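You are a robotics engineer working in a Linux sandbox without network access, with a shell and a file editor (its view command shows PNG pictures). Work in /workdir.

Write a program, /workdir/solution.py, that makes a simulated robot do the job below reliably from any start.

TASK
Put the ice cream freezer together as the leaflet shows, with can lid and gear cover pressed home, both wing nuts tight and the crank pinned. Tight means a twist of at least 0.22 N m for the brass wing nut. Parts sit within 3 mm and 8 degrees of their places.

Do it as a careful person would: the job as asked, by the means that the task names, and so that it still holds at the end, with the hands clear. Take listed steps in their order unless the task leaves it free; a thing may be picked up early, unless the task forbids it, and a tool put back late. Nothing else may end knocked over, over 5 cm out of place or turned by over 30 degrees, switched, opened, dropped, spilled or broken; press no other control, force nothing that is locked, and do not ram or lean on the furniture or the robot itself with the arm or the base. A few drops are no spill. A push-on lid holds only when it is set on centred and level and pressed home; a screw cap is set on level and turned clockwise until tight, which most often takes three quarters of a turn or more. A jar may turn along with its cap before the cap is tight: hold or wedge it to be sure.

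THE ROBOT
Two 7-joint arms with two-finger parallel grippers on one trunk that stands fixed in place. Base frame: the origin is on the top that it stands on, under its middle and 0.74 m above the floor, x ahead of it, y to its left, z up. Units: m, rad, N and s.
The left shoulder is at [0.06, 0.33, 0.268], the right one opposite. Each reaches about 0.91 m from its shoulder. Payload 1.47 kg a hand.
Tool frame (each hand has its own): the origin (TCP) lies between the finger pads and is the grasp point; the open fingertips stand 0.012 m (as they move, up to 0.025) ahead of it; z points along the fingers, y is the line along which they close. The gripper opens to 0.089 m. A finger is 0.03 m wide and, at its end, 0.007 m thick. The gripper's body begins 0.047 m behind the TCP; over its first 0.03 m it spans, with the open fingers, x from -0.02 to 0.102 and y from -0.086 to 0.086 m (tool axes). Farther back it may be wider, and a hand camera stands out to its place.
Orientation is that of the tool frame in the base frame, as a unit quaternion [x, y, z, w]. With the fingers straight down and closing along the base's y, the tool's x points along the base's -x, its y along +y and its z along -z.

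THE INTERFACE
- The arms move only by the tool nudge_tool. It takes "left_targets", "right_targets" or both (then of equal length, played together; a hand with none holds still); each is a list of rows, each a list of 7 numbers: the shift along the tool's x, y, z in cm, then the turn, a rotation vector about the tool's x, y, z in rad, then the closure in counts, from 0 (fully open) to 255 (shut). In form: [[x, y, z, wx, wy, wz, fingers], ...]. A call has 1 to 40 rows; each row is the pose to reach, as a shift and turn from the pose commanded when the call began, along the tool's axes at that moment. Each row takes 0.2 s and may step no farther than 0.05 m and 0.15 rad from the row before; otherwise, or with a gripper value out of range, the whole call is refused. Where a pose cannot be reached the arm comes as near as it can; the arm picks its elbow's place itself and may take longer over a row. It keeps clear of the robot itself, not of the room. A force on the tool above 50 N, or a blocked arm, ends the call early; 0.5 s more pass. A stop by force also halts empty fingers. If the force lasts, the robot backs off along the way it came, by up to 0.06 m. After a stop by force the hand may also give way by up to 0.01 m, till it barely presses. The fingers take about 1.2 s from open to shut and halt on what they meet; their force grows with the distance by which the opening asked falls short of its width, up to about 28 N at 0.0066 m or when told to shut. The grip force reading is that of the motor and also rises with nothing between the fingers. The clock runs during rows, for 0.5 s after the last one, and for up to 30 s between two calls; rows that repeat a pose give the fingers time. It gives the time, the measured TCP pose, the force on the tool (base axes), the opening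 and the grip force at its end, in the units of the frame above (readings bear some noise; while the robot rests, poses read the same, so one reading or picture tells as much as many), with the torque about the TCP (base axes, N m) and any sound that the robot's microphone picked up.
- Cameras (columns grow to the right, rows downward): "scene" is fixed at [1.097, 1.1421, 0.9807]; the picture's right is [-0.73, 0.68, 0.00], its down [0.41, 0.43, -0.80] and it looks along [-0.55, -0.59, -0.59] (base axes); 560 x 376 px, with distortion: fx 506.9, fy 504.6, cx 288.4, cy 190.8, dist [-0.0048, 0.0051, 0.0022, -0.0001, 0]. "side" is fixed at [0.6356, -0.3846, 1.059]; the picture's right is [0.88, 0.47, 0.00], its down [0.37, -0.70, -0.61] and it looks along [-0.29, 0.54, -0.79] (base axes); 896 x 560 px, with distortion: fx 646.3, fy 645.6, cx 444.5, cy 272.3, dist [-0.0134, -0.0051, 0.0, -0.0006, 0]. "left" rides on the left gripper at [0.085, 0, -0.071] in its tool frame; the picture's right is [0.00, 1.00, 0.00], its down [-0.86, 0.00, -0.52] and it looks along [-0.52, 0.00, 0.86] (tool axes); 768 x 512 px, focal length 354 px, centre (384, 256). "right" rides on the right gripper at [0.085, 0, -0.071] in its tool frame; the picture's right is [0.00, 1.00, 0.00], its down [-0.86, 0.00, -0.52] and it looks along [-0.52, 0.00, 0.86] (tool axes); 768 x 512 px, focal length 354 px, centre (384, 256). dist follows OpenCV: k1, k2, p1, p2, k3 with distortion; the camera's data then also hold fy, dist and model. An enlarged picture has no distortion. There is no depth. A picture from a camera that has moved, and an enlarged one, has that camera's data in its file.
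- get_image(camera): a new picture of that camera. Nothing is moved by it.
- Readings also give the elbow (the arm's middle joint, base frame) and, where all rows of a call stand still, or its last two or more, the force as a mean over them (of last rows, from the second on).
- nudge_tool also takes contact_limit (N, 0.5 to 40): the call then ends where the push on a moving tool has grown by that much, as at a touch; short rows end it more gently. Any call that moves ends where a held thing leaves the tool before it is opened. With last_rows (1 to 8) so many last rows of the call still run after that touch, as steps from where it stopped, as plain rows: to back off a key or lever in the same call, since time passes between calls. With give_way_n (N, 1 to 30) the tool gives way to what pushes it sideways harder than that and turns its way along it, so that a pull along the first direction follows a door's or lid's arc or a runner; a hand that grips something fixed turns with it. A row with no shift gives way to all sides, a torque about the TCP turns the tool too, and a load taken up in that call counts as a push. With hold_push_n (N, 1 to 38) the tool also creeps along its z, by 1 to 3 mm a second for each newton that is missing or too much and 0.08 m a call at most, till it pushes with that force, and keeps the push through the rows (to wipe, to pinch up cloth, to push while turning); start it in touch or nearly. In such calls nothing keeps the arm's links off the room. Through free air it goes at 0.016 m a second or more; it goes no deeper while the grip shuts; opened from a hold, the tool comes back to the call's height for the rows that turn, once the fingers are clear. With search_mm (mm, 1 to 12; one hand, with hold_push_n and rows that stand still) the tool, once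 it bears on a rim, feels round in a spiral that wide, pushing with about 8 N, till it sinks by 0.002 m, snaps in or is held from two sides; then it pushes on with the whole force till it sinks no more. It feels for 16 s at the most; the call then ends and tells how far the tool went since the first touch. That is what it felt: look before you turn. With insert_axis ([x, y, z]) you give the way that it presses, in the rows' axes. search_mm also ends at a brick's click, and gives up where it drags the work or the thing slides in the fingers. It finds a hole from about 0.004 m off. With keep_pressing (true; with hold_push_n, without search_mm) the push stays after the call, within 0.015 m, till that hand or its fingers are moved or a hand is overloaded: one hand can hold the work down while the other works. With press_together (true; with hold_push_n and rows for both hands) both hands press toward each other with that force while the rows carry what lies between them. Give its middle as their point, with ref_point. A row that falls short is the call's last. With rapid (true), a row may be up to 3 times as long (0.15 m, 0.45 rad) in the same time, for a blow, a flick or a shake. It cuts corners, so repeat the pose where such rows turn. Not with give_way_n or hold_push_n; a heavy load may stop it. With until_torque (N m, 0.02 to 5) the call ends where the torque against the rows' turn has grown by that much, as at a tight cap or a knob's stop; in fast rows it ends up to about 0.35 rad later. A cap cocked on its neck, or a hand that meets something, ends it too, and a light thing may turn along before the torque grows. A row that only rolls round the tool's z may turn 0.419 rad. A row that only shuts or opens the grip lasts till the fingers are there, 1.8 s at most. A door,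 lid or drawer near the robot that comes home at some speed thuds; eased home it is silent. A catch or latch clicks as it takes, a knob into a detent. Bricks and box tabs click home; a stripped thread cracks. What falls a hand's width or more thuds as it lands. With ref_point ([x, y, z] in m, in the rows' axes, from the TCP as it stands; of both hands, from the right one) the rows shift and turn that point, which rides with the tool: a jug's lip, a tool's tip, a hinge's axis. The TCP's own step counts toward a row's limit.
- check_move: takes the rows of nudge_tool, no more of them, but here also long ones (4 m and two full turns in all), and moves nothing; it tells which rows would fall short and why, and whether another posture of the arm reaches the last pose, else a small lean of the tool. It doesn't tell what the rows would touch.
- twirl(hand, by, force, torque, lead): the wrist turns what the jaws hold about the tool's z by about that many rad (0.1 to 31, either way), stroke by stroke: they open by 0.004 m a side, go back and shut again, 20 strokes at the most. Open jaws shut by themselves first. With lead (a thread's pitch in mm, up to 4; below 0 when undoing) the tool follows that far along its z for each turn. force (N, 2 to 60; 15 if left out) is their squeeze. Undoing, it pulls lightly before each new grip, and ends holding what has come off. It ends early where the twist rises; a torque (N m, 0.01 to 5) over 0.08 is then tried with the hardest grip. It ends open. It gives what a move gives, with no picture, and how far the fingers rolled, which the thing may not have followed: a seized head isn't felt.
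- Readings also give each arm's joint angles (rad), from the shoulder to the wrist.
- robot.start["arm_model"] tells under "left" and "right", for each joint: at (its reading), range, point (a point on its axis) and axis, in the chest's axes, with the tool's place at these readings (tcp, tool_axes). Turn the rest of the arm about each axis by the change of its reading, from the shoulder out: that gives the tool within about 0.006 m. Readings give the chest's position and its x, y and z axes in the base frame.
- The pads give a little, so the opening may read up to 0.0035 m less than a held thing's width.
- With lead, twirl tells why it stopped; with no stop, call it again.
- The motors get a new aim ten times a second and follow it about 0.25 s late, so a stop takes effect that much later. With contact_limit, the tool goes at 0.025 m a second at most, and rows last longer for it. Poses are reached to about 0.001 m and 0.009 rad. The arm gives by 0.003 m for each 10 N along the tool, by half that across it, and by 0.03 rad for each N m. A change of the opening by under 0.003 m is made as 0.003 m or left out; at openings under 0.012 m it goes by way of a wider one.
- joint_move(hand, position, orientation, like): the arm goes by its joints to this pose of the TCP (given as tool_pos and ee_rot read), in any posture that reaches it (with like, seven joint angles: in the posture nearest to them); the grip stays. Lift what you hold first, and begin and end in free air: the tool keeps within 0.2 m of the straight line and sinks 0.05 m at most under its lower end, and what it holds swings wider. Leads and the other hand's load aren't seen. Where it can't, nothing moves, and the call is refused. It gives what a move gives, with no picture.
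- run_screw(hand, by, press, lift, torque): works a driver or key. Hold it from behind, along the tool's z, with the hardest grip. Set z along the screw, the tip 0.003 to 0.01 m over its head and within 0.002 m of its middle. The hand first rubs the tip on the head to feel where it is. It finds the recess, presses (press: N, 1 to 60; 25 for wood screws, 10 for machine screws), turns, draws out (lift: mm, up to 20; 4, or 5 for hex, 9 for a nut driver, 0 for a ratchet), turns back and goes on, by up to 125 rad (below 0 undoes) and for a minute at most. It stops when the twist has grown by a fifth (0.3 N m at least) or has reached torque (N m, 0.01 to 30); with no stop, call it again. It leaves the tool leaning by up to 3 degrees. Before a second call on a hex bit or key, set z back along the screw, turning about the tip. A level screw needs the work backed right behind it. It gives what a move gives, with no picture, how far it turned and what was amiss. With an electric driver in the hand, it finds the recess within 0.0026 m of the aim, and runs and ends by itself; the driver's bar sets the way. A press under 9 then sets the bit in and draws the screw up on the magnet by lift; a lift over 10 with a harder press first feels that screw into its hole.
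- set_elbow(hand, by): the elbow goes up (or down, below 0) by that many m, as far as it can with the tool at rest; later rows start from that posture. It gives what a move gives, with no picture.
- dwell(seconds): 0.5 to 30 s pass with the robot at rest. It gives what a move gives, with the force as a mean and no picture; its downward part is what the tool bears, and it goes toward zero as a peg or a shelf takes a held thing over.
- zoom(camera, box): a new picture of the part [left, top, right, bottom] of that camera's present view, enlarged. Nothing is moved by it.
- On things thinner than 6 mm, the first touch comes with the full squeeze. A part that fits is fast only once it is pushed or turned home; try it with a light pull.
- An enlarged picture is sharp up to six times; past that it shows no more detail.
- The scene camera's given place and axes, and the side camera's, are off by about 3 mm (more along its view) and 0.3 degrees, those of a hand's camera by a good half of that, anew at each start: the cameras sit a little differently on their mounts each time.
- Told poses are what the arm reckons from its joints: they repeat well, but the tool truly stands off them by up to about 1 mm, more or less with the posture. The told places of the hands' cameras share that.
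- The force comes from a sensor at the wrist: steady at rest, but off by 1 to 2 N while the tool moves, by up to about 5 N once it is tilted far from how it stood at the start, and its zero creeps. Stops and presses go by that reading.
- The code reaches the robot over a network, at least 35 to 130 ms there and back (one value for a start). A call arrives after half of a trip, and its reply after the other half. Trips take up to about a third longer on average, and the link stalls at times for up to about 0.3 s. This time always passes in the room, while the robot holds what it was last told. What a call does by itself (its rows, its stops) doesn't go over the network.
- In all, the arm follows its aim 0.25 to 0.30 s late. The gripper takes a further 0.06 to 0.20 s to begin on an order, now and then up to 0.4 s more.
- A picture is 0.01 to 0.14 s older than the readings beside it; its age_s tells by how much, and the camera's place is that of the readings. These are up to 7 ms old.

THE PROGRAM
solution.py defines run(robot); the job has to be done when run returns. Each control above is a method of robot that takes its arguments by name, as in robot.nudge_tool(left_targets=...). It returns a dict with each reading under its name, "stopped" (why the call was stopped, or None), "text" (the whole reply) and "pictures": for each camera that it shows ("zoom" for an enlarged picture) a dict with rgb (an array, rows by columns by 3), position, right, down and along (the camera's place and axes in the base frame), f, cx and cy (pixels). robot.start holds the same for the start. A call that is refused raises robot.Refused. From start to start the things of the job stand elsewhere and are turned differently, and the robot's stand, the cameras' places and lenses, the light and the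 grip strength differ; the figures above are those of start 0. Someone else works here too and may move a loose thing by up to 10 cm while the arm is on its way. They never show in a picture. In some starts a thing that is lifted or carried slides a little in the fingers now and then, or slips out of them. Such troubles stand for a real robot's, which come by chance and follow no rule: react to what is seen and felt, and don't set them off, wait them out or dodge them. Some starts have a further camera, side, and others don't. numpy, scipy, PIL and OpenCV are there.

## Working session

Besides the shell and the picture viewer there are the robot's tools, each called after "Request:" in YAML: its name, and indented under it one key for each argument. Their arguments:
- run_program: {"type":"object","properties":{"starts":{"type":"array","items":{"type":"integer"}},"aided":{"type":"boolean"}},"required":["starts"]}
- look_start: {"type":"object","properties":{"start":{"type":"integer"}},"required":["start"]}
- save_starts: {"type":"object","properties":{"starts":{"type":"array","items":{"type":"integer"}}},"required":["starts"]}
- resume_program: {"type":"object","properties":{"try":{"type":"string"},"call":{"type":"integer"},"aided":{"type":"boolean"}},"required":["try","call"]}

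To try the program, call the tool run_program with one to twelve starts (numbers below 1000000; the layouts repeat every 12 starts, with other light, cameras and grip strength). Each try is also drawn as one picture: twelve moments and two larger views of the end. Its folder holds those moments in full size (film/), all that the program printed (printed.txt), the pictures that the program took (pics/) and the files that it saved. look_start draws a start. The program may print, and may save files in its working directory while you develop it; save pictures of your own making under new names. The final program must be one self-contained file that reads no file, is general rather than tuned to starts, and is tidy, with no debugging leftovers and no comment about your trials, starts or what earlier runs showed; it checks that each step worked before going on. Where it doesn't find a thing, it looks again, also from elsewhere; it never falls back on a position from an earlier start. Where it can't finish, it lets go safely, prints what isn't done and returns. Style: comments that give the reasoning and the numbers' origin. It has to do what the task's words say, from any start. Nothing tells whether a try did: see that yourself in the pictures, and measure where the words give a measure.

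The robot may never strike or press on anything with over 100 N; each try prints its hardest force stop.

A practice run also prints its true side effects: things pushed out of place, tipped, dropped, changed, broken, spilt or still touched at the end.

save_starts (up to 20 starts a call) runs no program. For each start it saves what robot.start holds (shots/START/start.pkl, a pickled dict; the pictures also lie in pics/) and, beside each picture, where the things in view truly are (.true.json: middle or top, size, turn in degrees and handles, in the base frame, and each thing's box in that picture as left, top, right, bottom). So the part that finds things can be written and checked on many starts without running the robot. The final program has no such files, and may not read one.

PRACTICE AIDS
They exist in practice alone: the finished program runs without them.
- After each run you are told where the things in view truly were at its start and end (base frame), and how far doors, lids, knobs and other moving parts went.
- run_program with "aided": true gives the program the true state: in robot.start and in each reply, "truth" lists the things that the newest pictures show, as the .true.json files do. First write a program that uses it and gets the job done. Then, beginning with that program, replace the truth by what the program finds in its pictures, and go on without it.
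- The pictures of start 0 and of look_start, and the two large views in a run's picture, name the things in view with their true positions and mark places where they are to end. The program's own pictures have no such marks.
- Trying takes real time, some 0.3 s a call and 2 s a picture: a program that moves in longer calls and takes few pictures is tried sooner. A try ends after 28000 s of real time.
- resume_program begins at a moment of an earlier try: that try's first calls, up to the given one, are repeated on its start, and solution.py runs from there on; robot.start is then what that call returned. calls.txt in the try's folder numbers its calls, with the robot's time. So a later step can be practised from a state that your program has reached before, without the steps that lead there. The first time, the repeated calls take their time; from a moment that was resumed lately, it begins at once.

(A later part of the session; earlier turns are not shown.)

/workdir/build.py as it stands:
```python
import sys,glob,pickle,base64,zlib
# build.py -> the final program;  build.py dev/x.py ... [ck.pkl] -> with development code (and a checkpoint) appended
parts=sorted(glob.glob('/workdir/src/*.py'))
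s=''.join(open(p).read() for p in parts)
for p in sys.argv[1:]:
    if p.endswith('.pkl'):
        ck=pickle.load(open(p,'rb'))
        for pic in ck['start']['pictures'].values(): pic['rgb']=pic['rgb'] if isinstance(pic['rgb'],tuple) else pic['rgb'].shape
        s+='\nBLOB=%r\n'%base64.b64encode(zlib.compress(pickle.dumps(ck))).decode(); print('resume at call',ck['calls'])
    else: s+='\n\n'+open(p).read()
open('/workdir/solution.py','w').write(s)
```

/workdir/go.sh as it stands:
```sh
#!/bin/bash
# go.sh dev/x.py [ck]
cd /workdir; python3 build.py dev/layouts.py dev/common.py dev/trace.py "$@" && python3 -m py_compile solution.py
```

Request:
run_program:
  starts: [118,119,120,121,122,123,124,125,126,127,128,129]

```text
start 118: the program ran to its end; ended at 1267 s after 762 calls; force stops 0; side effects: none; picture: runs/050_start118/film.png
truly, at the start (base frame, m): ice cream tub middle [0.27, 0.251, 0.11], turned 90.0 degrees; cream can middle [0.153, 0.036, 0.078], turned 16.0 degrees; ice cream dasher middle [0.341, 0.009, 0.032], turned -109.0 degrees; gear frame middle [0.265, 0.463, 0.016], turned 90.0 degrees; bevel gear middle [0.204, 0.619, 0.013], turned -176.0 degrees; freezer crank middle [0.337, 0.496, 0.013], turned 95.0 degrees; crank pin middle [0.335, 0.642, 0.02], turned 142.0 degrees; cream can lid middle [0.19, -0.153, 0.014], turned -92.0 degrees; brass wing nut middle [0.429, 0.464, 0.009], turned 95.0 degrees; brass wing nut middle [0.435, 0.297, 0.009], turned 26.0 degrees; gear cover middle [0.076, 0.532, 0.018], turned 148.0 degrees; leaflet middle [-0.1, 0.588, 0.133], turned 86.0 degrees
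truly, at the end (base frame, m): ice cream tub middle [0.285, 0.219, 0.11], turned 90.0 degrees; cream can middle [0.285, 0.216, 0.102], turned 16.0 degrees; ice cream dasher middle [0.285, 0.216, 0.131], turned 75.0 degrees; gear frame middle [0.284, 0.27, 0.216], turned 90.0 degrees; bevel gear middle [0.285, 0.216, 0.223], turned 95.0 degrees; freezer crank middle [0.284, 0.354, 0.18], turned 90.0 degrees; crank pin middle [0.284, 0.343, 0.225], turned 112.0 degrees; cream can lid middle [0.285, 0.216, 0.184], turned -32.0 degrees; brass wing nut middle [0.391, 0.218, 0.222], turned -161.0 degrees; brass wing nut middle [0.179, 0.216, 0.222], turned -17.0 degrees; gear cover middle [0.285, 0.217, 0.244], turned -31.0 degrees; pin block middle [0.382, 0.57, 0.014], turned 90.0 degrees
the nut 1 is tight at 0.37 N m
the nut 2 is tight at 0.37 N m
the freezer is put together

start 119: the program ran to its end; ended at 1352 s after 799 calls; force stops 0; side effects: none; picture: runs/050_start119/film.png
truly, at the start (base frame, m): ice cream tub middle [0.263, 0.248, 0.11], turned 86.0 degrees; cream can middle [0.267, 0.063, 0.078], turned 92.0 degrees; ice cream dasher middle [0.449, 0.109, 0.032], turned -86.0 degrees; gear frame middle [0.265, 0.463, 0.016], turned 90.0 degrees; bevel gear middle [0.131, 0.592, 0.013], turned -73.0 degrees; freezer crank middle [0.392, 0.475, 0.013], turned 79.0 degrees; crank pin middle [0.354, 0.674, 0.02], turned 173.0 degrees; cream can lid middle [0.289, -0.128, 0.014], turned -85.0 degrees; brass wing nut middle [0.068, 0.148, 0.009], turned 140.0 degrees; brass wing nut middle [0.457, 0.379, 0.009], turned -41.0 degrees; gear cover middle [0.282, 0.705, 0.018], turned 84.0 degrees; leaflet middle [-0.075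, 0.661, 0.133], turned 91.0 degrees
truly, at the end (base frame, m): ice cream tub middle [0.295, 0.234, 0.11], turned 96.0 degrees; cream can middle [0.295, 0.232, 0.102], turned 98.0 degrees; ice cream dasher middle [0.295, 0.233, 0.131], turned 50.0 degrees; gear frame middle [0.29, 0.285, 0.216], turned 96.0 degrees; bevel gear middle [0.296, 0.232, 0.223], turned -151.0 degrees; freezer crank middle [0.281, 0.371, 0.18], turned 96.0 degrees; crank pin middle [0.282, 0.358, 0.225], turned 149.0 degrees; cream can lid middle [0.295, 0.232, 0.184], turned -48.0 degrees; brass wing nut middle [0.401, 0.244, 0.222], turned -69.0 degrees; brass wing nut middle [0.19, 0.221, 0.222], turned -4.0 degrees; gear cover middle [0.296, 0.233, 0.244], turned 1.0 degrees; pin block middle [0.382, 0.57, 0.014], turned 90.0 degrees
the fingers miss the lid; trying again
the lid is not where it was; trying again
the nut 1 is tight at 0.33 N m
the nut 2 is tight at 0.43 N m
the freezer is put together

start 120: the program ran to its end; ended at 1304 s after 797 calls; force stops 0; side effects: none; picture: runs/050_start120/film.png
truly, at the start (base frame, m): ice cream tub middle [0.242, 0.261, 0.11], turned 90.0 degrees; cream can middle [0.042, 0.171, 0.078], turned 103.0 degrees; ice cream dasher middle [0.411, 0.138, 0.032], turned -89.0 degrees; gear frame middle [0.265, 0.463, 0.016], turned 90.0 degrees; bevel gear middle [0.39, 0.649, 0.013], turned -170.0 degrees; freezer crank middle [0.381, 0.489, 0.013], turned 78.0 degrees; crank pin middle [0.186, 0.603, 0.02], turned 10.0 degrees; cream can lid middle [0.333, -0.172, 0.014], turned 166.0 degrees; brass wing nut middle [0.321, 0.106, 0.009], turned -39.0 degrees; brass wing nut middle [0.48, 0.41, 0.009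], turned -79.0 degrees; gear cover middle [0.186, 0.696, 0.018], turned 83.0 degrees; pin block middle [0.382, 0.57, 0.014], turned 90.0 degrees
truly, at the end (base frame, m): ice cream tub middle [0.28, 0.257, 0.11], turned 111.0 degrees; cream can middle [0.282, 0.255, 0.102], turned 153.0 degrees; ice cream dasher middle [0.282, 0.255, 0.131], turned 66.0 degrees; gear frame middle [0.262, 0.305, 0.216], turned 111.0 degrees; bevel gear middle [0.281, 0.256, 0.223], turned 120.0 degrees; freezer crank middle [0.232, 0.384, 0.18], turned 111.0 degrees; crank pin middle [0.236, 0.374, 0.225], turned -60.0 degrees; cream can lid middle [0.282, 0.255, 0.184], turned -139.0 degrees; brass wing nut middle [0.182, 0.218, 0.222], turned -94.0 degrees; brass wing nut middle [0.38, 0.294, 0.222], turned -143.0 degrees; gear cover middle [0.281, 0.256, 0.244], turned -14.0 degrees; pin block middle [0.382, 0.57, 0.014], turned 90.0 degrees
the lid has slipped out of the fingers; trying again
the frame is not where it was; trying again
the nut 1 is tight at 0.32 N m
the nut 2 is tight at 0.37 N m
the crank has slipped out of the fingers; trying again
the freezer is put together

start 121: the program ran to its end; ended at 792 s after 435 calls; force stops 0; side effects: none; picture: runs/050_start121/film.png
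truly, at the start (base frame, m): ice cream tub middle [0.251, 0.315, 0.11], turned 90.0 degrees; cream can middle [0.201, 0.135, 0.078], turned 95.0 degrees; ice cream dasher middle [0.348, 0.043, 0.032], turned -110.0 degrees; gear frame middle [0.215, 0.513, 0.016], turned 90.0 degrees; bevel gear middle [0.09, 0.683, 0.013], turned 26.0 degrees; freezer crank middle [0.383, 0.546, 0.013], turned 100.0 degrees; crank pin middle [0.175, 0.675, 0.02], turned -75.0 degrees; cream can lid middle [0.038, 0.156, 0.014], turned 78.0 degrees; brass wing nut middle [0.411, 0.23, 0.009], turned -115.0 degrees; brass wing nut middle [0.414, 0.444, 0.009], turned -165.0 degrees; gear cover middle [0.401, 0.724, 0.018], turned 91.0 degrees
truly, at the end (base frame, m): ice cream tub middle [0.269, 0.29, 0.11], turned 107.0 degrees; cream can middle [0.269, 0.29, 0.102], turned 140.0 degrees; ice cream dasher middle [0.27, 0.29, 0.131], turned 60.0 degrees; gear frame middle [0.255, 0.34, 0.216], turned 107.0 degrees; bevel gear middle [0.09, 0.683, 0.013], turned 26.0 degrees; freezer crank middle [0.383, 0.546, 0.013], turned 100.0 degrees; crank pin middle [0.175, 0.675, 0.02], turned -75.0 degrees; cream can lid middle [0.269, 0.29, 0.184], turned 155.0 degrees; brass wing nut middle [0.168, 0.258, 0.222], turned -79.0 degrees; brass wing nut middle [0.414, 0.444, 0.009], turned -165.0 degrees; gear cover middle [0.401, 0.724, 0.018], turned 91.0 degrees; pin block middle [0.332, 0.62, 0.014], turned 90.0 degrees
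the frame is not where it was; trying again
the nut 1 is not where it was; trying again
no hand can reach the nut 1; trying again
no hand can reach the nut 1; trying again
no hand can reach the nut 1; trying again
no hand can reach the nut 1; trying again
no hand can reach the nut 1; trying again
no hand can reach the nut 1; trying again
no hand can reach the nut 1; trying again
no hand can reach the nut 1; trying again
no hand can reach the nut 1; trying again
no hand can reach the nut 1; trying again
no hand can reach the nut 1; trying again
no hand can reach the nut 1; trying again
no hand can reach the nut 1; trying again
no hand can reach the nut 1; trying again
no hand can reach the nut 1; trying again
no hand can reach the nut 1; trying again
no hand can reach the nut 1; trying again
no hand can reach the nut 1; trying again
no hand can reach the nut 1; trying again
no hand can reach the nut 1; trying again
no hand can reach the nut 1; trying again
the nut 1 cannot be fitted; not fitted: nut 1, nut 2, gear, cover, crank, pin

start 122: the program ran to its end; ended at 1452 s after 844 calls; force stops 0; side effects: none; picture: runs/050_start122/film.png
truly, at the start (base frame, m): ice cream tub middle [0.282, 0.266, 0.11], turned 91.0 degrees; cream can middle [0.205, 0.083, 0.078], turned -49.0 degrees; ice cream dasher middle [0.363, 0.015, 0.032], turned -92.0 degrees; gear frame middle [0.265, 0.463, 0.016], turned 90.0 degrees; bevel gear middle [0.453, 0.343, 0.013], turned -68.0 degrees; freezer crank middle [0.392, 0.508, 0.013], turned 97.0 degrees; crank pin middle [0.149, 0.633, 0.02], turned -37.0 degrees; cream can lid middle [0.214, -0.168, 0.014], turned 123.0 degrees; brass wing nut middle [0.428, 0.131, 0.009], turned -88.0 degrees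; brass wing nut middle [0.487, 0.192, 0.009], turned 137.0 degrees; gear cover middle [0.399, 0.644, 0.018], turned -179.0 degrees; leaflet middle [-0.041, 0.667, 0.133], turned 71.0 degrees
truly, at the end (base frame, m): ice cream tub middle [0.3, 0.233, 0.11], turned 90.0 degrees; cream can middle [0.3, 0.233, 0.102], turned -50.0 degrees; ice cream dasher middle [0.3, 0.232, 0.131], turned 73.0 degrees; gear frame middle [0.3, 0.285, 0.216], turned 91.0 degrees; bevel gear middle [0.301, 0.232, 0.223], turned -97.0 degrees; freezer crank middle [0.299, 0.369, 0.18], turned 91.0 degrees; crank pin middle [0.3, 0.358, 0.225], turned -66.0 degrees; cream can lid middle [0.3, 0.233, 0.184], turned 135.0 degrees; brass wing nut middle [0.406, 0.233, 0.222], turned -74.0 degrees; brass wing nut middle [0.194, 0.231, 0.222], turned 76.0 degrees; gear cover middle [0.301, 0.232, 0.244], turned 123.0 degrees; pin block middle [0.382, 0.57, 0.014], turned 90.0 degrees; leaflet middle [-0.041, 0.667, 0.133], turned 71.0 degrees
the lid is not where it was; trying again
the lid has slipped out of the fingers; trying again
the nut 1 is tight at 0.35 N m
the nut 2 has swung in the fingers; trying again
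the nut 2 is not where it was; trying again
the nut 2 is tight at 0.33 N m
the freezer is put together

start 123: the program ran to its end; ended at 1433 s after 883 calls; force stops 0; side effects: none; picture: runs/050_start123/film.png
truly, at the start (base frame, m): ice cream tub middle [0.275, 0.259, 0.11], turned 86.0 degrees; cream can middle [0.239, 0.057, 0.078], turned 87.0 degrees; ice cream dasher middle [0.353, -0.011, 0.032], turned -98.0 degrees; gear frame middle [0.265, 0.463, 0.016], turned 90.0 degrees; bevel gear middle [0.105, 0.596, 0.013], turned -121.0 degrees; freezer crank middle [0.344, 0.477, 0.013], turned 105.0 degrees; crank pin middle [0.165, 0.572, 0.02], turned -59.0 degrees; cream can lid middle [0.213, -0.093, 0.014], turned -77.0 degrees; brass wing nut middle [0.461, 0.126, 0.009], turned 89.0 degrees; brass wing nut middle [0.458, 0.293, 0.009], turned -94.0 degrees; gear cover middle [0.219, 0.668, 0.018], turned -160.0 degrees; leaflet middle [-0.06, 0.633, 0.133], turned 93.0 degrees
truly, at the end (base frame, m): ice cream tub middle [0.3, 0.235, 0.11], turned 88.0 degrees; cream can middle [0.299, 0.234, 0.102], turned 117.0 degrees; ice cream dasher middle [0.3, 0.234, 0.131], turned 76.0 degrees; gear frame middle [0.303, 0.287, 0.216], turned 88.0 degrees; bevel gear middle [0.3, 0.234, 0.223], turned 170.0 degrees; freezer crank middle [0.306, 0.371, 0.18], turned 88.0 degrees; crank pin middle [0.306, 0.36, 0.225], turned -62.0 degrees; cream can lid middle [0.299, 0.234, 0.184], turned -54.0 degrees; brass wing nut middle [0.406, 0.229, 0.222], turned 155.0 degrees; brass wing nut middle [0.194, 0.237, 0.222], turned 59.0 degrees; gear cover middle [0.3, 0.234, 0.244], turned 109.0 degrees; pin block middle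 [0.382, 0.57, 0.014], turned 90.0 degrees
the can is not where it was; trying again
the nut 1 has slipped out of the fingers; trying again
no hand can take the nut 1 to its place as it lies; trying again
the fingers miss the nut 1; trying again
the nut 1 is tight at 0.32 N m
the nut 2 is tight at 0.32 N m
the freezer is put together

start 124: the program ran to its end; ended at 1569 s after 907 calls; force stops 0; side effects: none; picture: runs/050_start124/film.png
truly, at the start (base frame, m): ice cream tub middle [0.25, 0.247, 0.11], turned 87.0 degrees; cream can middle [0.052, 0.118, 0.078], turned 180.0 degrees; ice cream dasher middle [0.358, 0.017, 0.032], turned -92.0 degrees; gear frame middle [0.265, 0.463, 0.016], turned 90.0 degrees; bevel gear middle [0.085, 0.567, 0.013], turned -111.0 degrees; freezer crank middle [0.33, 0.496, 0.013], turned 81.0 degrees; crank pin middle [0.265, 0.645, 0.02], turned -178.0 degrees; cream can lid middle [0.24, -0.113, 0.014], turned -13.0 degrees; brass wing nut middle [0.426, 0.227, 0.009], turned 82.0 degrees; brass wing nut middle [0.463, 0.36, 0.009], turned -44.0 degrees; gear cover middle [0.46, 0.479, 0.018], turned 141.0 degrees; pin block middle [0.382, 0.57, 0.014], turned 90.0 degrees
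truly, at the end (base frame, m): ice cream tub middle [0.266, 0.214, 0.11], turned 97.0 degrees; cream can middle [0.267, 0.212, 0.102], turned 127.0 degrees; ice cream dasher middle [0.267, 0.213, 0.131], turned 56.0 degrees; gear frame middle [0.259, 0.266, 0.216], turned 97.0 degrees; bevel gear middle [0.267, 0.213, 0.223], turned 136.0 degrees; freezer crank middle [0.249, 0.35, 0.18], turned 97.0 degrees; crank pin middle [0.25, 0.339, 0.225], turned 130.0 degrees; cream can lid middle [0.267, 0.212, 0.184], turned 30.0 degrees; brass wing nut middle [0.161, 0.199, 0.222], turned 87.0 degrees; brass wing nut middle [0.371, 0.226, 0.222], turned -8.0 degrees; gear cover middle [0.266, 0.213, 0.244], turned 87.0 degrees; pin block middle [0.382, 0.57, 0.014], turned 90.0 degrees
the nut 1 has slipped out of the fingers; trying again
the nut 1 has slipped out of the fingers; trying again
the nut 1 is tight at 0.40 N m
the nut 2 is tight at 0.32 N m
the crank has slipped out of the fingers; trying again
the freezer is put together

start 125: the program ran to its end; ended at 1479 s after 900 calls; force stops 0; side effects: none; picture: runs/050_start125/film.png
truly, at the start (base frame, m): ice cream tub middle [0.269, 0.263, 0.11], turned 88.0 degrees; cream can middle [0.16, 0.041, 0.078], turned 87.0 degrees; ice cream dasher middle [0.343, -0.035, 0.032], turned -95.0 degrees; gear frame middle [0.262, 0.461, 0.016], turned 90.0 degrees; bevel gear middle [0.107, 0.63, 0.013], turned 72.0 degrees; freezer crank middle [0.343, 0.492, 0.013], turned 99.0 degrees; crank pin middle [0.167, 0.585, 0.02], turned 32.0 degrees; cream can lid middle [0.15, -0.105, 0.014], turned -108.0 degrees; brass wing nut middle [0.442, 0.353, 0.009], turned -74.0 degrees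; brass wing nut middle [0.355, 0.651, 0.009], turned 135.0 degrees; gear cover middle [0.235, 0.611, 0.018], turned 106.0 degrees; leaflet middle [-0.088, 0.607, 0.133], turned 86.0 degrees
truly, at the end (base frame, m): ice cream tub middle [0.285, 0.23, 0.11], turned 98.0 degrees; cream can middle [0.286, 0.229, 0.102], turned 125.0 degrees; ice cream dasher middle [0.286, 0.229, 0.131], turned -37.0 degrees; gear frame middle [0.278, 0.281, 0.216], turned 98.0 degrees; bevel gear middle [0.285, 0.23, 0.223], turned -35.0 degrees; freezer crank middle [0.265, 0.365, 0.18], turned 98.0 degrees; crank pin middle [0.268, 0.353, 0.225], turned -79.0 degrees; cream can lid middle [0.286, 0.229, 0.184], turned -69.0 degrees; brass wing nut middle [0.39, 0.244, 0.222], turned -7.0 degrees; brass wing nut middle [0.181, 0.213, 0.222], turned -14.0 degrees; gear cover middle [0.285, 0.228, 0.244], turned 24.0 degrees; pin block middle [0.382, 0.57, 0.014], turned 90.0 degrees
the dasher has slipped out of the fingers; trying again
the dasher has slipped out of the fingers; trying again
the dasher has slipped out of the fingers; trying again
the dasher is not where it was; trying again
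the nut 1 is tight at 0.39 N m
the nut 2 is tight at 0.35 N m
the freezer is put together

start 126: the program ran to its end; ended at 1521 s after 895 calls; force stops 0; side effects: none; picture: runs/050_start126/film.png
truly, at the start (base frame, m): ice cream tub middle [0.388, 0.039, 0.11], turned 40.0 degrees; cream can middle [0.134, 0.143, 0.078], turned 47.0 degrees; ice cream dasher middle [0.282, -0.201, 0.032], turned -130.0 degrees; gear frame middle [0.485, 0.259, 0.016], turned 40.0 degrees; bevel gear middle [0.701, 0.127, 0.013], turned 118.0 degrees; freezer crank middle [0.587, 0.242, 0.013], turned 64.0 degrees; crank pin middle [0.672, 0.308, 0.02], turned -136.0 degrees; cream can lid middle [0.133, -0.072, 0.014], turned -104.0 degrees; brass wing nut middle [0.483, -0.105, 0.009], turned -97.0 degrees; brass wing nut middle [0.422, -0.185, 0.009], turned -52.0 degrees; gear cover middle [0.629, 0.382, 0.018], turned 4.0 degrees; leaflet middle [0.322, 0.54, 0.133], turned 45.0 degrees; pin block middle [0.672, 0.206, 0.014], turned 45.0 degrees
truly, at the end (base frame, m): ice cream tub middle [0.388, 0.039, 0.11], turned 40.0 degrees; cream can middle [0.388, 0.038, 0.102], turned 27.0 degrees; ice cream dasher middle [0.387, 0.038, 0.131], turned 25.0 degrees; gear frame middle [0.427, 0.072, 0.216], turned 40.0 degrees; bevel gear middle [0.386, 0.038, 0.223], turned 108.0 degrees; freezer crank middle [0.491, 0.127, 0.18], turned 40.0 degrees; crank pin middle [0.483, 0.119, 0.225], turned 173.0 degrees; cream can lid middle [0.388, 0.038, 0.184], turned -64.0 degrees; brass wing nut middle [0.455, -0.043, 0.222], turned -37.0 degrees; brass wing nut middle [0.318, 0.119, 0.222], turned 85.0 degrees; gear cover middle [0.386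, 0.038, 0.244], turned -46.0 degrees; leaflet middle [0.322, 0.54, 0.133], turned 45.0 degrees
the dasher has slipped out of the fingers; trying again
the lid has slipped out of the fingers; trying again
the lid has slipped out of the fingers; trying again
the frame has slipped out of the fingers; trying again
the nut 1 is tight at 0.40 N m
the nut 2 lies otherwise than was thought; trying again
the nut 2 is tight at 0.39 N m
the freezer is put together

start 127: the program ran to its end; ended at 1221 s after 758 calls; force stops 0; side effects: none; picture: runs/050_start127/film.png
truly, at the start (base frame, m): ice cream tub middle [0.27, 0.251, 0.11], turned 90.0 degrees; cream can middle [0.165, 0.066, 0.078], turned 6.0 degrees; ice cream dasher middle [0.377, 0.034, 0.032], turned -77.0 degrees; gear frame middle [0.266, 0.451, 0.016], turned 91.0 degrees; bevel gear middle [0.175, 0.64, 0.013], turned 49.0 degrees; freezer crank middle [0.401, 0.502, 0.013], turned 87.0 degrees; crank pin middle [0.473, 0.339, 0.02], turned -175.0 degrees; cream can lid middle [0.234, -0.084, 0.014], turned 75.0 degrees; brass wing nut middle [0.447, 0.209, 0.009], turned 6.0 degrees; brass wing nut middle [0.427, 0.262, 0.009], turned 28.0 degrees; gear cover middle [0.295, 0.648, 0.018], turned 112.0 degrees; leaflet middle [-0.011, 0.695, 0.133], turned 83.0 degrees
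truly, at the end (base frame, m): ice cream tub middle [0.273, 0.224, 0.11], turned 100.0 degrees; cream can middle [0.274, 0.222, 0.102], turned -45.0 degrees; ice cream dasher middle [0.275, 0.223, 0.131], turned 55.0 degrees; gear frame middle [0.264, 0.275, 0.216], turned 100.0 degrees; bevel gear middle [0.274, 0.223, 0.223], turned -57.0 degrees; freezer crank middle [0.248, 0.358, 0.18], turned 101.0 degrees; crank pin middle [0.251, 0.346, 0.225], turned -164.0 degrees; cream can lid middle [0.274, 0.222, 0.184], turned -177.0 degrees; brass wing nut middle [0.378, 0.242, 0.222], turned -46.0 degrees; brass wing nut middle [0.169, 0.203, 0.222], turned -110.0 degrees; gear cover middle [0.273, 0.223, 0.244], turned 35.0 degrees; leaflet middle [-0.011, 0.695, 0.133], turned 83.0 degrees; pin block middle [0.382, 0.57, 0.014], turned 90.0 degrees
the nut 1 is tight at 0.32 N m
the nut 2 is tight at 0.48 N m
the gear has slipped out of the fingers; trying again
the freezer is put together

start 128: the program ran to its end; ended at 609 s after 366 calls; force stops 0; side effects: ic nut0 on the floor; picture: runs/050_start128/film.png
truly, at the start (base frame, m): ice cream tub middle [0.257, 0.237, 0.11], turned 87.0 degrees; cream can middle [0.204, 0.06, 0.078], turned -13.0 degrees; ice cream dasher middle [0.388, 0.01, 0.032], turned -74.0 degrees; gear frame middle [0.223, 0.467, 0.016], turned 88.0 degrees; bevel gear middle [0.273, 0.622, 0.013], turned -25.0 degrees; freezer crank middle [0.305, 0.49, 0.013], turned 79.0 degrees; crank pin middle [0.419, 0.265, 0.02], turned 90.0 degrees; cream can lid middle [0.108, -0.117, 0.014], turned -68.0 degrees; brass wing nut middle [0.419, 0.443, 0.009], turned 133.0 degrees; brass wing nut middle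 [0.462, 0.152, 0.009], turned 164.0 degrees; gear cover middle [0.179, 0.683, 0.018], turned -9.0 degrees; leaflet middle [-0.069, 0.62, 0.133], turned 103.0 degrees
truly, at the end (base frame, m): ice cream tub middle [0.269, 0.212, 0.11], turned 97.0 degrees; cream can middle [0.27, 0.21, 0.102], turned -66.0 degrees; ice cream dasher middle [0.27, 0.211, 0.131], turned -126.0 degrees; gear frame middle [0.263, 0.264, 0.216], turned 97.0 degrees; bevel gear middle [0.273, 0.622, 0.013], turned -25.0 degrees; freezer crank middle [0.305, 0.49, 0.013], turned 79.0 degrees; crank pin middle [0.419, 0.265, 0.02], turned 90.0 degrees; cream can lid middle [0.27, 0.21, 0.184], turned -30.0 degrees; brass wing nut middle [1.3, -0.138, -0.733], turned -28.0 degrees; brass wing nut middle [0.462, 0.152, 0.009], turned 164.0 degrees; gear cover middle [0.179, 0.683, 0.018], turned -9.0 degrees; pin block middle [0.382, 0.57, 0.014], turned 90.0 degrees
the nut 1 has slipped out of the fingers; trying again
the nut 1 is not to be seen; trying again
the nut 1 is not to be seen; trying again
the nut 1 is not to be seen; trying again
the nut 1 cannot be fitted; not fitted: nut 1, nut 2, gear, cover, crank, pin

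start 129: the program ran to its end; ended at 1274 s after 770 calls; force stops 0; side effects: none; picture: runs/050_start129/film.png
truly, at the start (base frame, m): ice cream tub middle [0.467, 0.173, 0.11], turned 48.0 degrees; cream can middle [0.238, 0.233, 0.078], turned 130.0 degrees; ice cream dasher middle [0.339, -0.077, 0.032], turned -132.0 degrees; gear frame middle [0.585, 0.352, 0.016], turned 45.0 degrees; bevel gear middle [0.76, 0.518, 0.013], turned 117.0 degrees; freezer crank middle [0.688, 0.286, 0.013], turned 49.0 degrees; crank pin middle [0.67, 0.446, 0.02], turned 57.0 degrees; cream can lid middle [0.219, 0.045, 0.014], turned 127.0 degrees; brass wing nut middle [0.529, 0.006, 0.009], turned -175.0 degrees; brass wing nut middle [0.473, -0.067, 0.009], turned 118.0 degrees; gear cover middle [0.634, 0.589, 0.018], turned 0.0 degrees; leaflet middle [0.363, 0.657, 0.133], turned 45.0 degrees
truly, at the end (base frame, m): ice cream tub middle [0.467, 0.173, 0.11], turned 48.0 degrees; cream can middle [0.466, 0.173, 0.102], turned 57.0 degrees; ice cream dasher middle [0.467, 0.173, 0.131], turned 63.0 degrees; gear frame middle [0.502, 0.211, 0.216], turned 48.0 degrees; bevel gear middle [0.467, 0.172, 0.223], turned 100.0 degrees; freezer crank middle [0.559, 0.273, 0.18], turned 48.0 degrees; crank pin middle [0.552, 0.265, 0.225], turned 74.0 degrees; cream can lid middle [0.466, 0.173, 0.184], turned 145.0 degrees; brass wing nut middle [0.387, 0.243, 0.222], turned 91.0 degrees; brass wing nut middle [0.545, 0.101, 0.222], turned 7.0 degrees; gear cover middle [0.466, 0.172, 0.244], turned -41.0 degrees; leaflet middle [0.363, 0.657, 0.133], turned 45.0 degrees
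the nut 1 is tight at 0.37 N m
the nut 2 is tight at 0.32 N m
the freezer is put together
```

```bash
cd /workdir && ./go.sh && tail -n 75 runs/050_start121/calls.txt | cut -c1-40 | paste - - - - - ; ls runs/050_start121/pics | tail -40 | tr '\n' ' '; ls runs/050_start128/film
```

```text
361 639.3 s joint_move	362 640.9 s nudge_tool	363 644.1 s nudge_tool	364 645.9 s nudge_tool	365 647.0 s dwell
366 647.1 s zoom	367 649.2 s nudge_tool	368 650.9 s joint_move	369 652.5 s nudge_tool	370 654.9 s nudge_tool
371 656.3 s nudge_tool	372 657.3 s dwell	373 657.4 s zoom	374 659.5 s nudge_tool	375 661.2 s joint_move
376 662.8 s nudge_tool	377 665.6 s nudge_tool	378 667.0 s nudge_tool	379 668.0 s dwell	380 668.1 s zoom
381 670.2 s nudge_tool	382 671.9 s joint_move	383 673.5 s nudge_tool	384 675.9 s nudge_tool	385 677.3 s nudge_tool
386 678.4 s dwell	387 678.4 s zoom	388 680.5 s nudge_tool	389 682.3 s joint_move	390 683.9 s nudge_tool
391 686.7 s nudge_tool	392 688.2 s nudge_tool	393 689.3 s dwell	394 689.4 s zoom	395 691.5 s nudge_tool
396 693.2 s joint_move	397 694.8 s nudge_tool	398 697.8 s nudge_tool	399 699.6 s nudge_tool	400 700.7 s dwell
401 700.7 s zoom	402 702.8 s nudge_tool	403 704.6 s joint_move	404 706.2 s nudge_tool	405 714.8 s nudge_tool
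406 719.0 s nudge_tool	407 721.0 s nudge_tool	408 722.0 s dwell	409 722.1 s zoom	410 724.2 s nudge_tool
411 725.9 s joint_move	412 727.5 s nudge_tool	413 740.9 s nudge_tool	414 745.2 s nudge_tool	415 747.0 s nudge_tool
416 748.0 s dwell	417 748.1 s zoom	418 751.5 s nudge_tool	419 752.7 s joint_move	420 753.9 s joint_move
421 756.1 s joint_move	422 757.5 s nudge_tool	423 758.5 s dwell	424 758.6 s zoom	425 760.3 s joint_move
426 761.4 s dwell	427 761.4 s zoom	428 764.4 s joint_move	429 765.5 s dwell	430 765.5 s zoom
431 767.5 s joint_move	432 768.5 s dwell	433 768.6 s zoom	434 789.5 s joint_move	435 791.8 s joint_move
360_zoom.json 360_zoom.png 364_zoom.json 364_zoom.png 367_zoom.json 367_zoom.png 370_zoom.json 370_zoom.png 376_zoom.json 376_zoom.png 383_zoom.json 383_zoom.png 391_zoom.json 391_zoom.png 398_zoom.json 398_zoom.png 405_zoom.json 405_zoom.png 413_zoom.json 413_zoom.png 420_zoom.json 420_zoom.png 427_zoom.json 427_zoom.png 435_zoom.json 435_zoom.png 442_zoom.json 442_zoom.png 451_zoom.json 451_zoom.png 459_zoom.json 459_zoom.png 466_zoom.json 466_zoom.png 470_zoom.json 470_zoom.png 473_zoom.json 473_zoom.png 476_zoom.json 476_zoom.png 00_0s.png
01_41s.png
02_93s.png
03_119s.png
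04_145s.png
05_184s.png
06_225s.png
07_285s.png
08_337s.png
09_420s.png
10_522s.png
11_609s.png
```

Request:
run_program:
  starts: [121,128]

```text
start 121: the program ran to its end; ended at 1431 s after 818 calls; force stops 0; side effects: none; picture: runs/051_start121/film.png
truly, at the start (base frame, m): ice cream tub middle [0.251, 0.315, 0.11], turned 90.0 degrees; cream can middle [0.201, 0.135, 0.078], turned 95.0 degrees; ice cream dasher middle [0.348, 0.043, 0.032], turned -110.0 degrees; gear frame middle [0.215, 0.513, 0.016], turned 90.0 degrees; bevel gear middle [0.09, 0.683, 0.013], turned 26.0 degrees; freezer crank middle [0.383, 0.546, 0.013], turned 100.0 degrees; crank pin middle [0.175, 0.675, 0.02], turned -75.0 degrees; cream can lid middle [0.038, 0.156, 0.014], turned 78.0 degrees; brass wing nut middle [0.411, 0.23, 0.009], turned -115.0 degrees; brass wing nut middle [0.414, 0.444, 0.009], turned -165.0 degrees; gear cover middle [0.401, 0.724, 0.018], turned 91.0 degrees
truly, at the end (base frame, m): ice cream tub middle [0.274, 0.293, 0.11], turned 110.0 degrees; cream can middle [0.275, 0.292, 0.102], turned 58.0 degrees; ice cream dasher middle [0.275, 0.292, 0.131], turned 72.0 degrees; gear frame middle [0.255, 0.342, 0.216], turned 111.0 degrees; bevel gear middle [0.274, 0.292, 0.223], turned -16.0 degrees; freezer crank middle [0.226, 0.421, 0.18], turned 111.0 degrees; crank pin middle [0.23, 0.41, 0.225], turned -54.0 degrees; cream can lid middle [0.275, 0.292, 0.184], turned 73.0 degrees; brass wing nut middle [0.374, 0.328, 0.222], turned 4.0 degrees; brass wing nut middle [0.175, 0.255, 0.222], turned 8.0 degrees; gear cover middle [0.274, 0.292, 0.244], turned 23.0 degrees; pin block middle [0.332, 0.62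, 0.014], turned 90.0 degrees
the dasher has slipped out of the fingers; trying again
the robot refuses a call: it found no way there; nothing moved; trying again
the nut 1 is tight at 0.35 N m
the nut 2 has slipped out of the fingers; trying again
the nut 2 is tight at 0.39 N m
the crank is not where it was; trying again
the freezer is put together

start 128: the program ran to its end; ended at 1611 s after 932 calls; force stops 0; side effects: none; picture: runs/051_start128/film.png
truly, at the start (base frame, m): ice cream tub middle [0.257, 0.237, 0.11], turned 87.0 degrees; cream can middle [0.204, 0.06, 0.078], turned -13.0 degrees; ice cream dasher middle [0.388, 0.01, 0.032], turned -74.0 degrees; gear frame middle [0.223, 0.467, 0.016], turned 88.0 degrees; bevel gear middle [0.273, 0.622, 0.013], turned -25.0 degrees; freezer crank middle [0.305, 0.49, 0.013], turned 79.0 degrees; crank pin middle [0.419, 0.265, 0.02], turned 90.0 degrees; cream can lid middle [0.108, -0.117, 0.014], turned -68.0 degrees; brass wing nut middle [0.419, 0.443, 0.009], turned 133.0 degrees; brass wing nut middle [0.462, 0.152, 0.009], turned 164.0 degrees; gear cover middle [0.179, 0.683, 0.018], turned -9.0 degrees; leaflet middle [-0.069, 0.62, 0.133], turned 103.0 degrees
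truly, at the end (base frame, m): ice cream tub middle [0.267, 0.213, 0.11], turned 101.0 degrees; cream can middle [0.267, 0.212, 0.102], turned -58.0 degrees; ice cream dasher middle [0.267, 0.212, 0.131], turned -130.0 degrees; gear frame middle [0.256, 0.264, 0.216], turned 101.0 degrees; bevel gear middle [0.267, 0.212, 0.223], turned -104.0 degrees; freezer crank middle [0.24, 0.347, 0.18], turned 101.0 degrees; crank pin middle [0.242, 0.336, 0.225], turned 101.0 degrees; cream can lid middle [0.267, 0.212, 0.184], turned -23.0 degrees; brass wing nut middle [0.163, 0.19, 0.222], turned 25.0 degrees; brass wing nut middle [0.371, 0.232, 0.222], turned -91.0 degrees; gear cover middle [0.267, 0.212, 0.244], turned -117.0 degrees; pin block middle [0.382, 0.57, 0.014], turned 90.0 degrees
the frame has slipped out of the fingers; trying again
the frame has swung in the fingers; trying again
the frame does not go home; trying again
the frame does not go home; trying again
the frame does not go home; trying again
the frame is not where it was; trying again
the nut 1 is not where it was; trying again
the nut 1 is tight at 0.54 N m
the nut 2 is tight at 0.32 N m
the freezer is put together
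```

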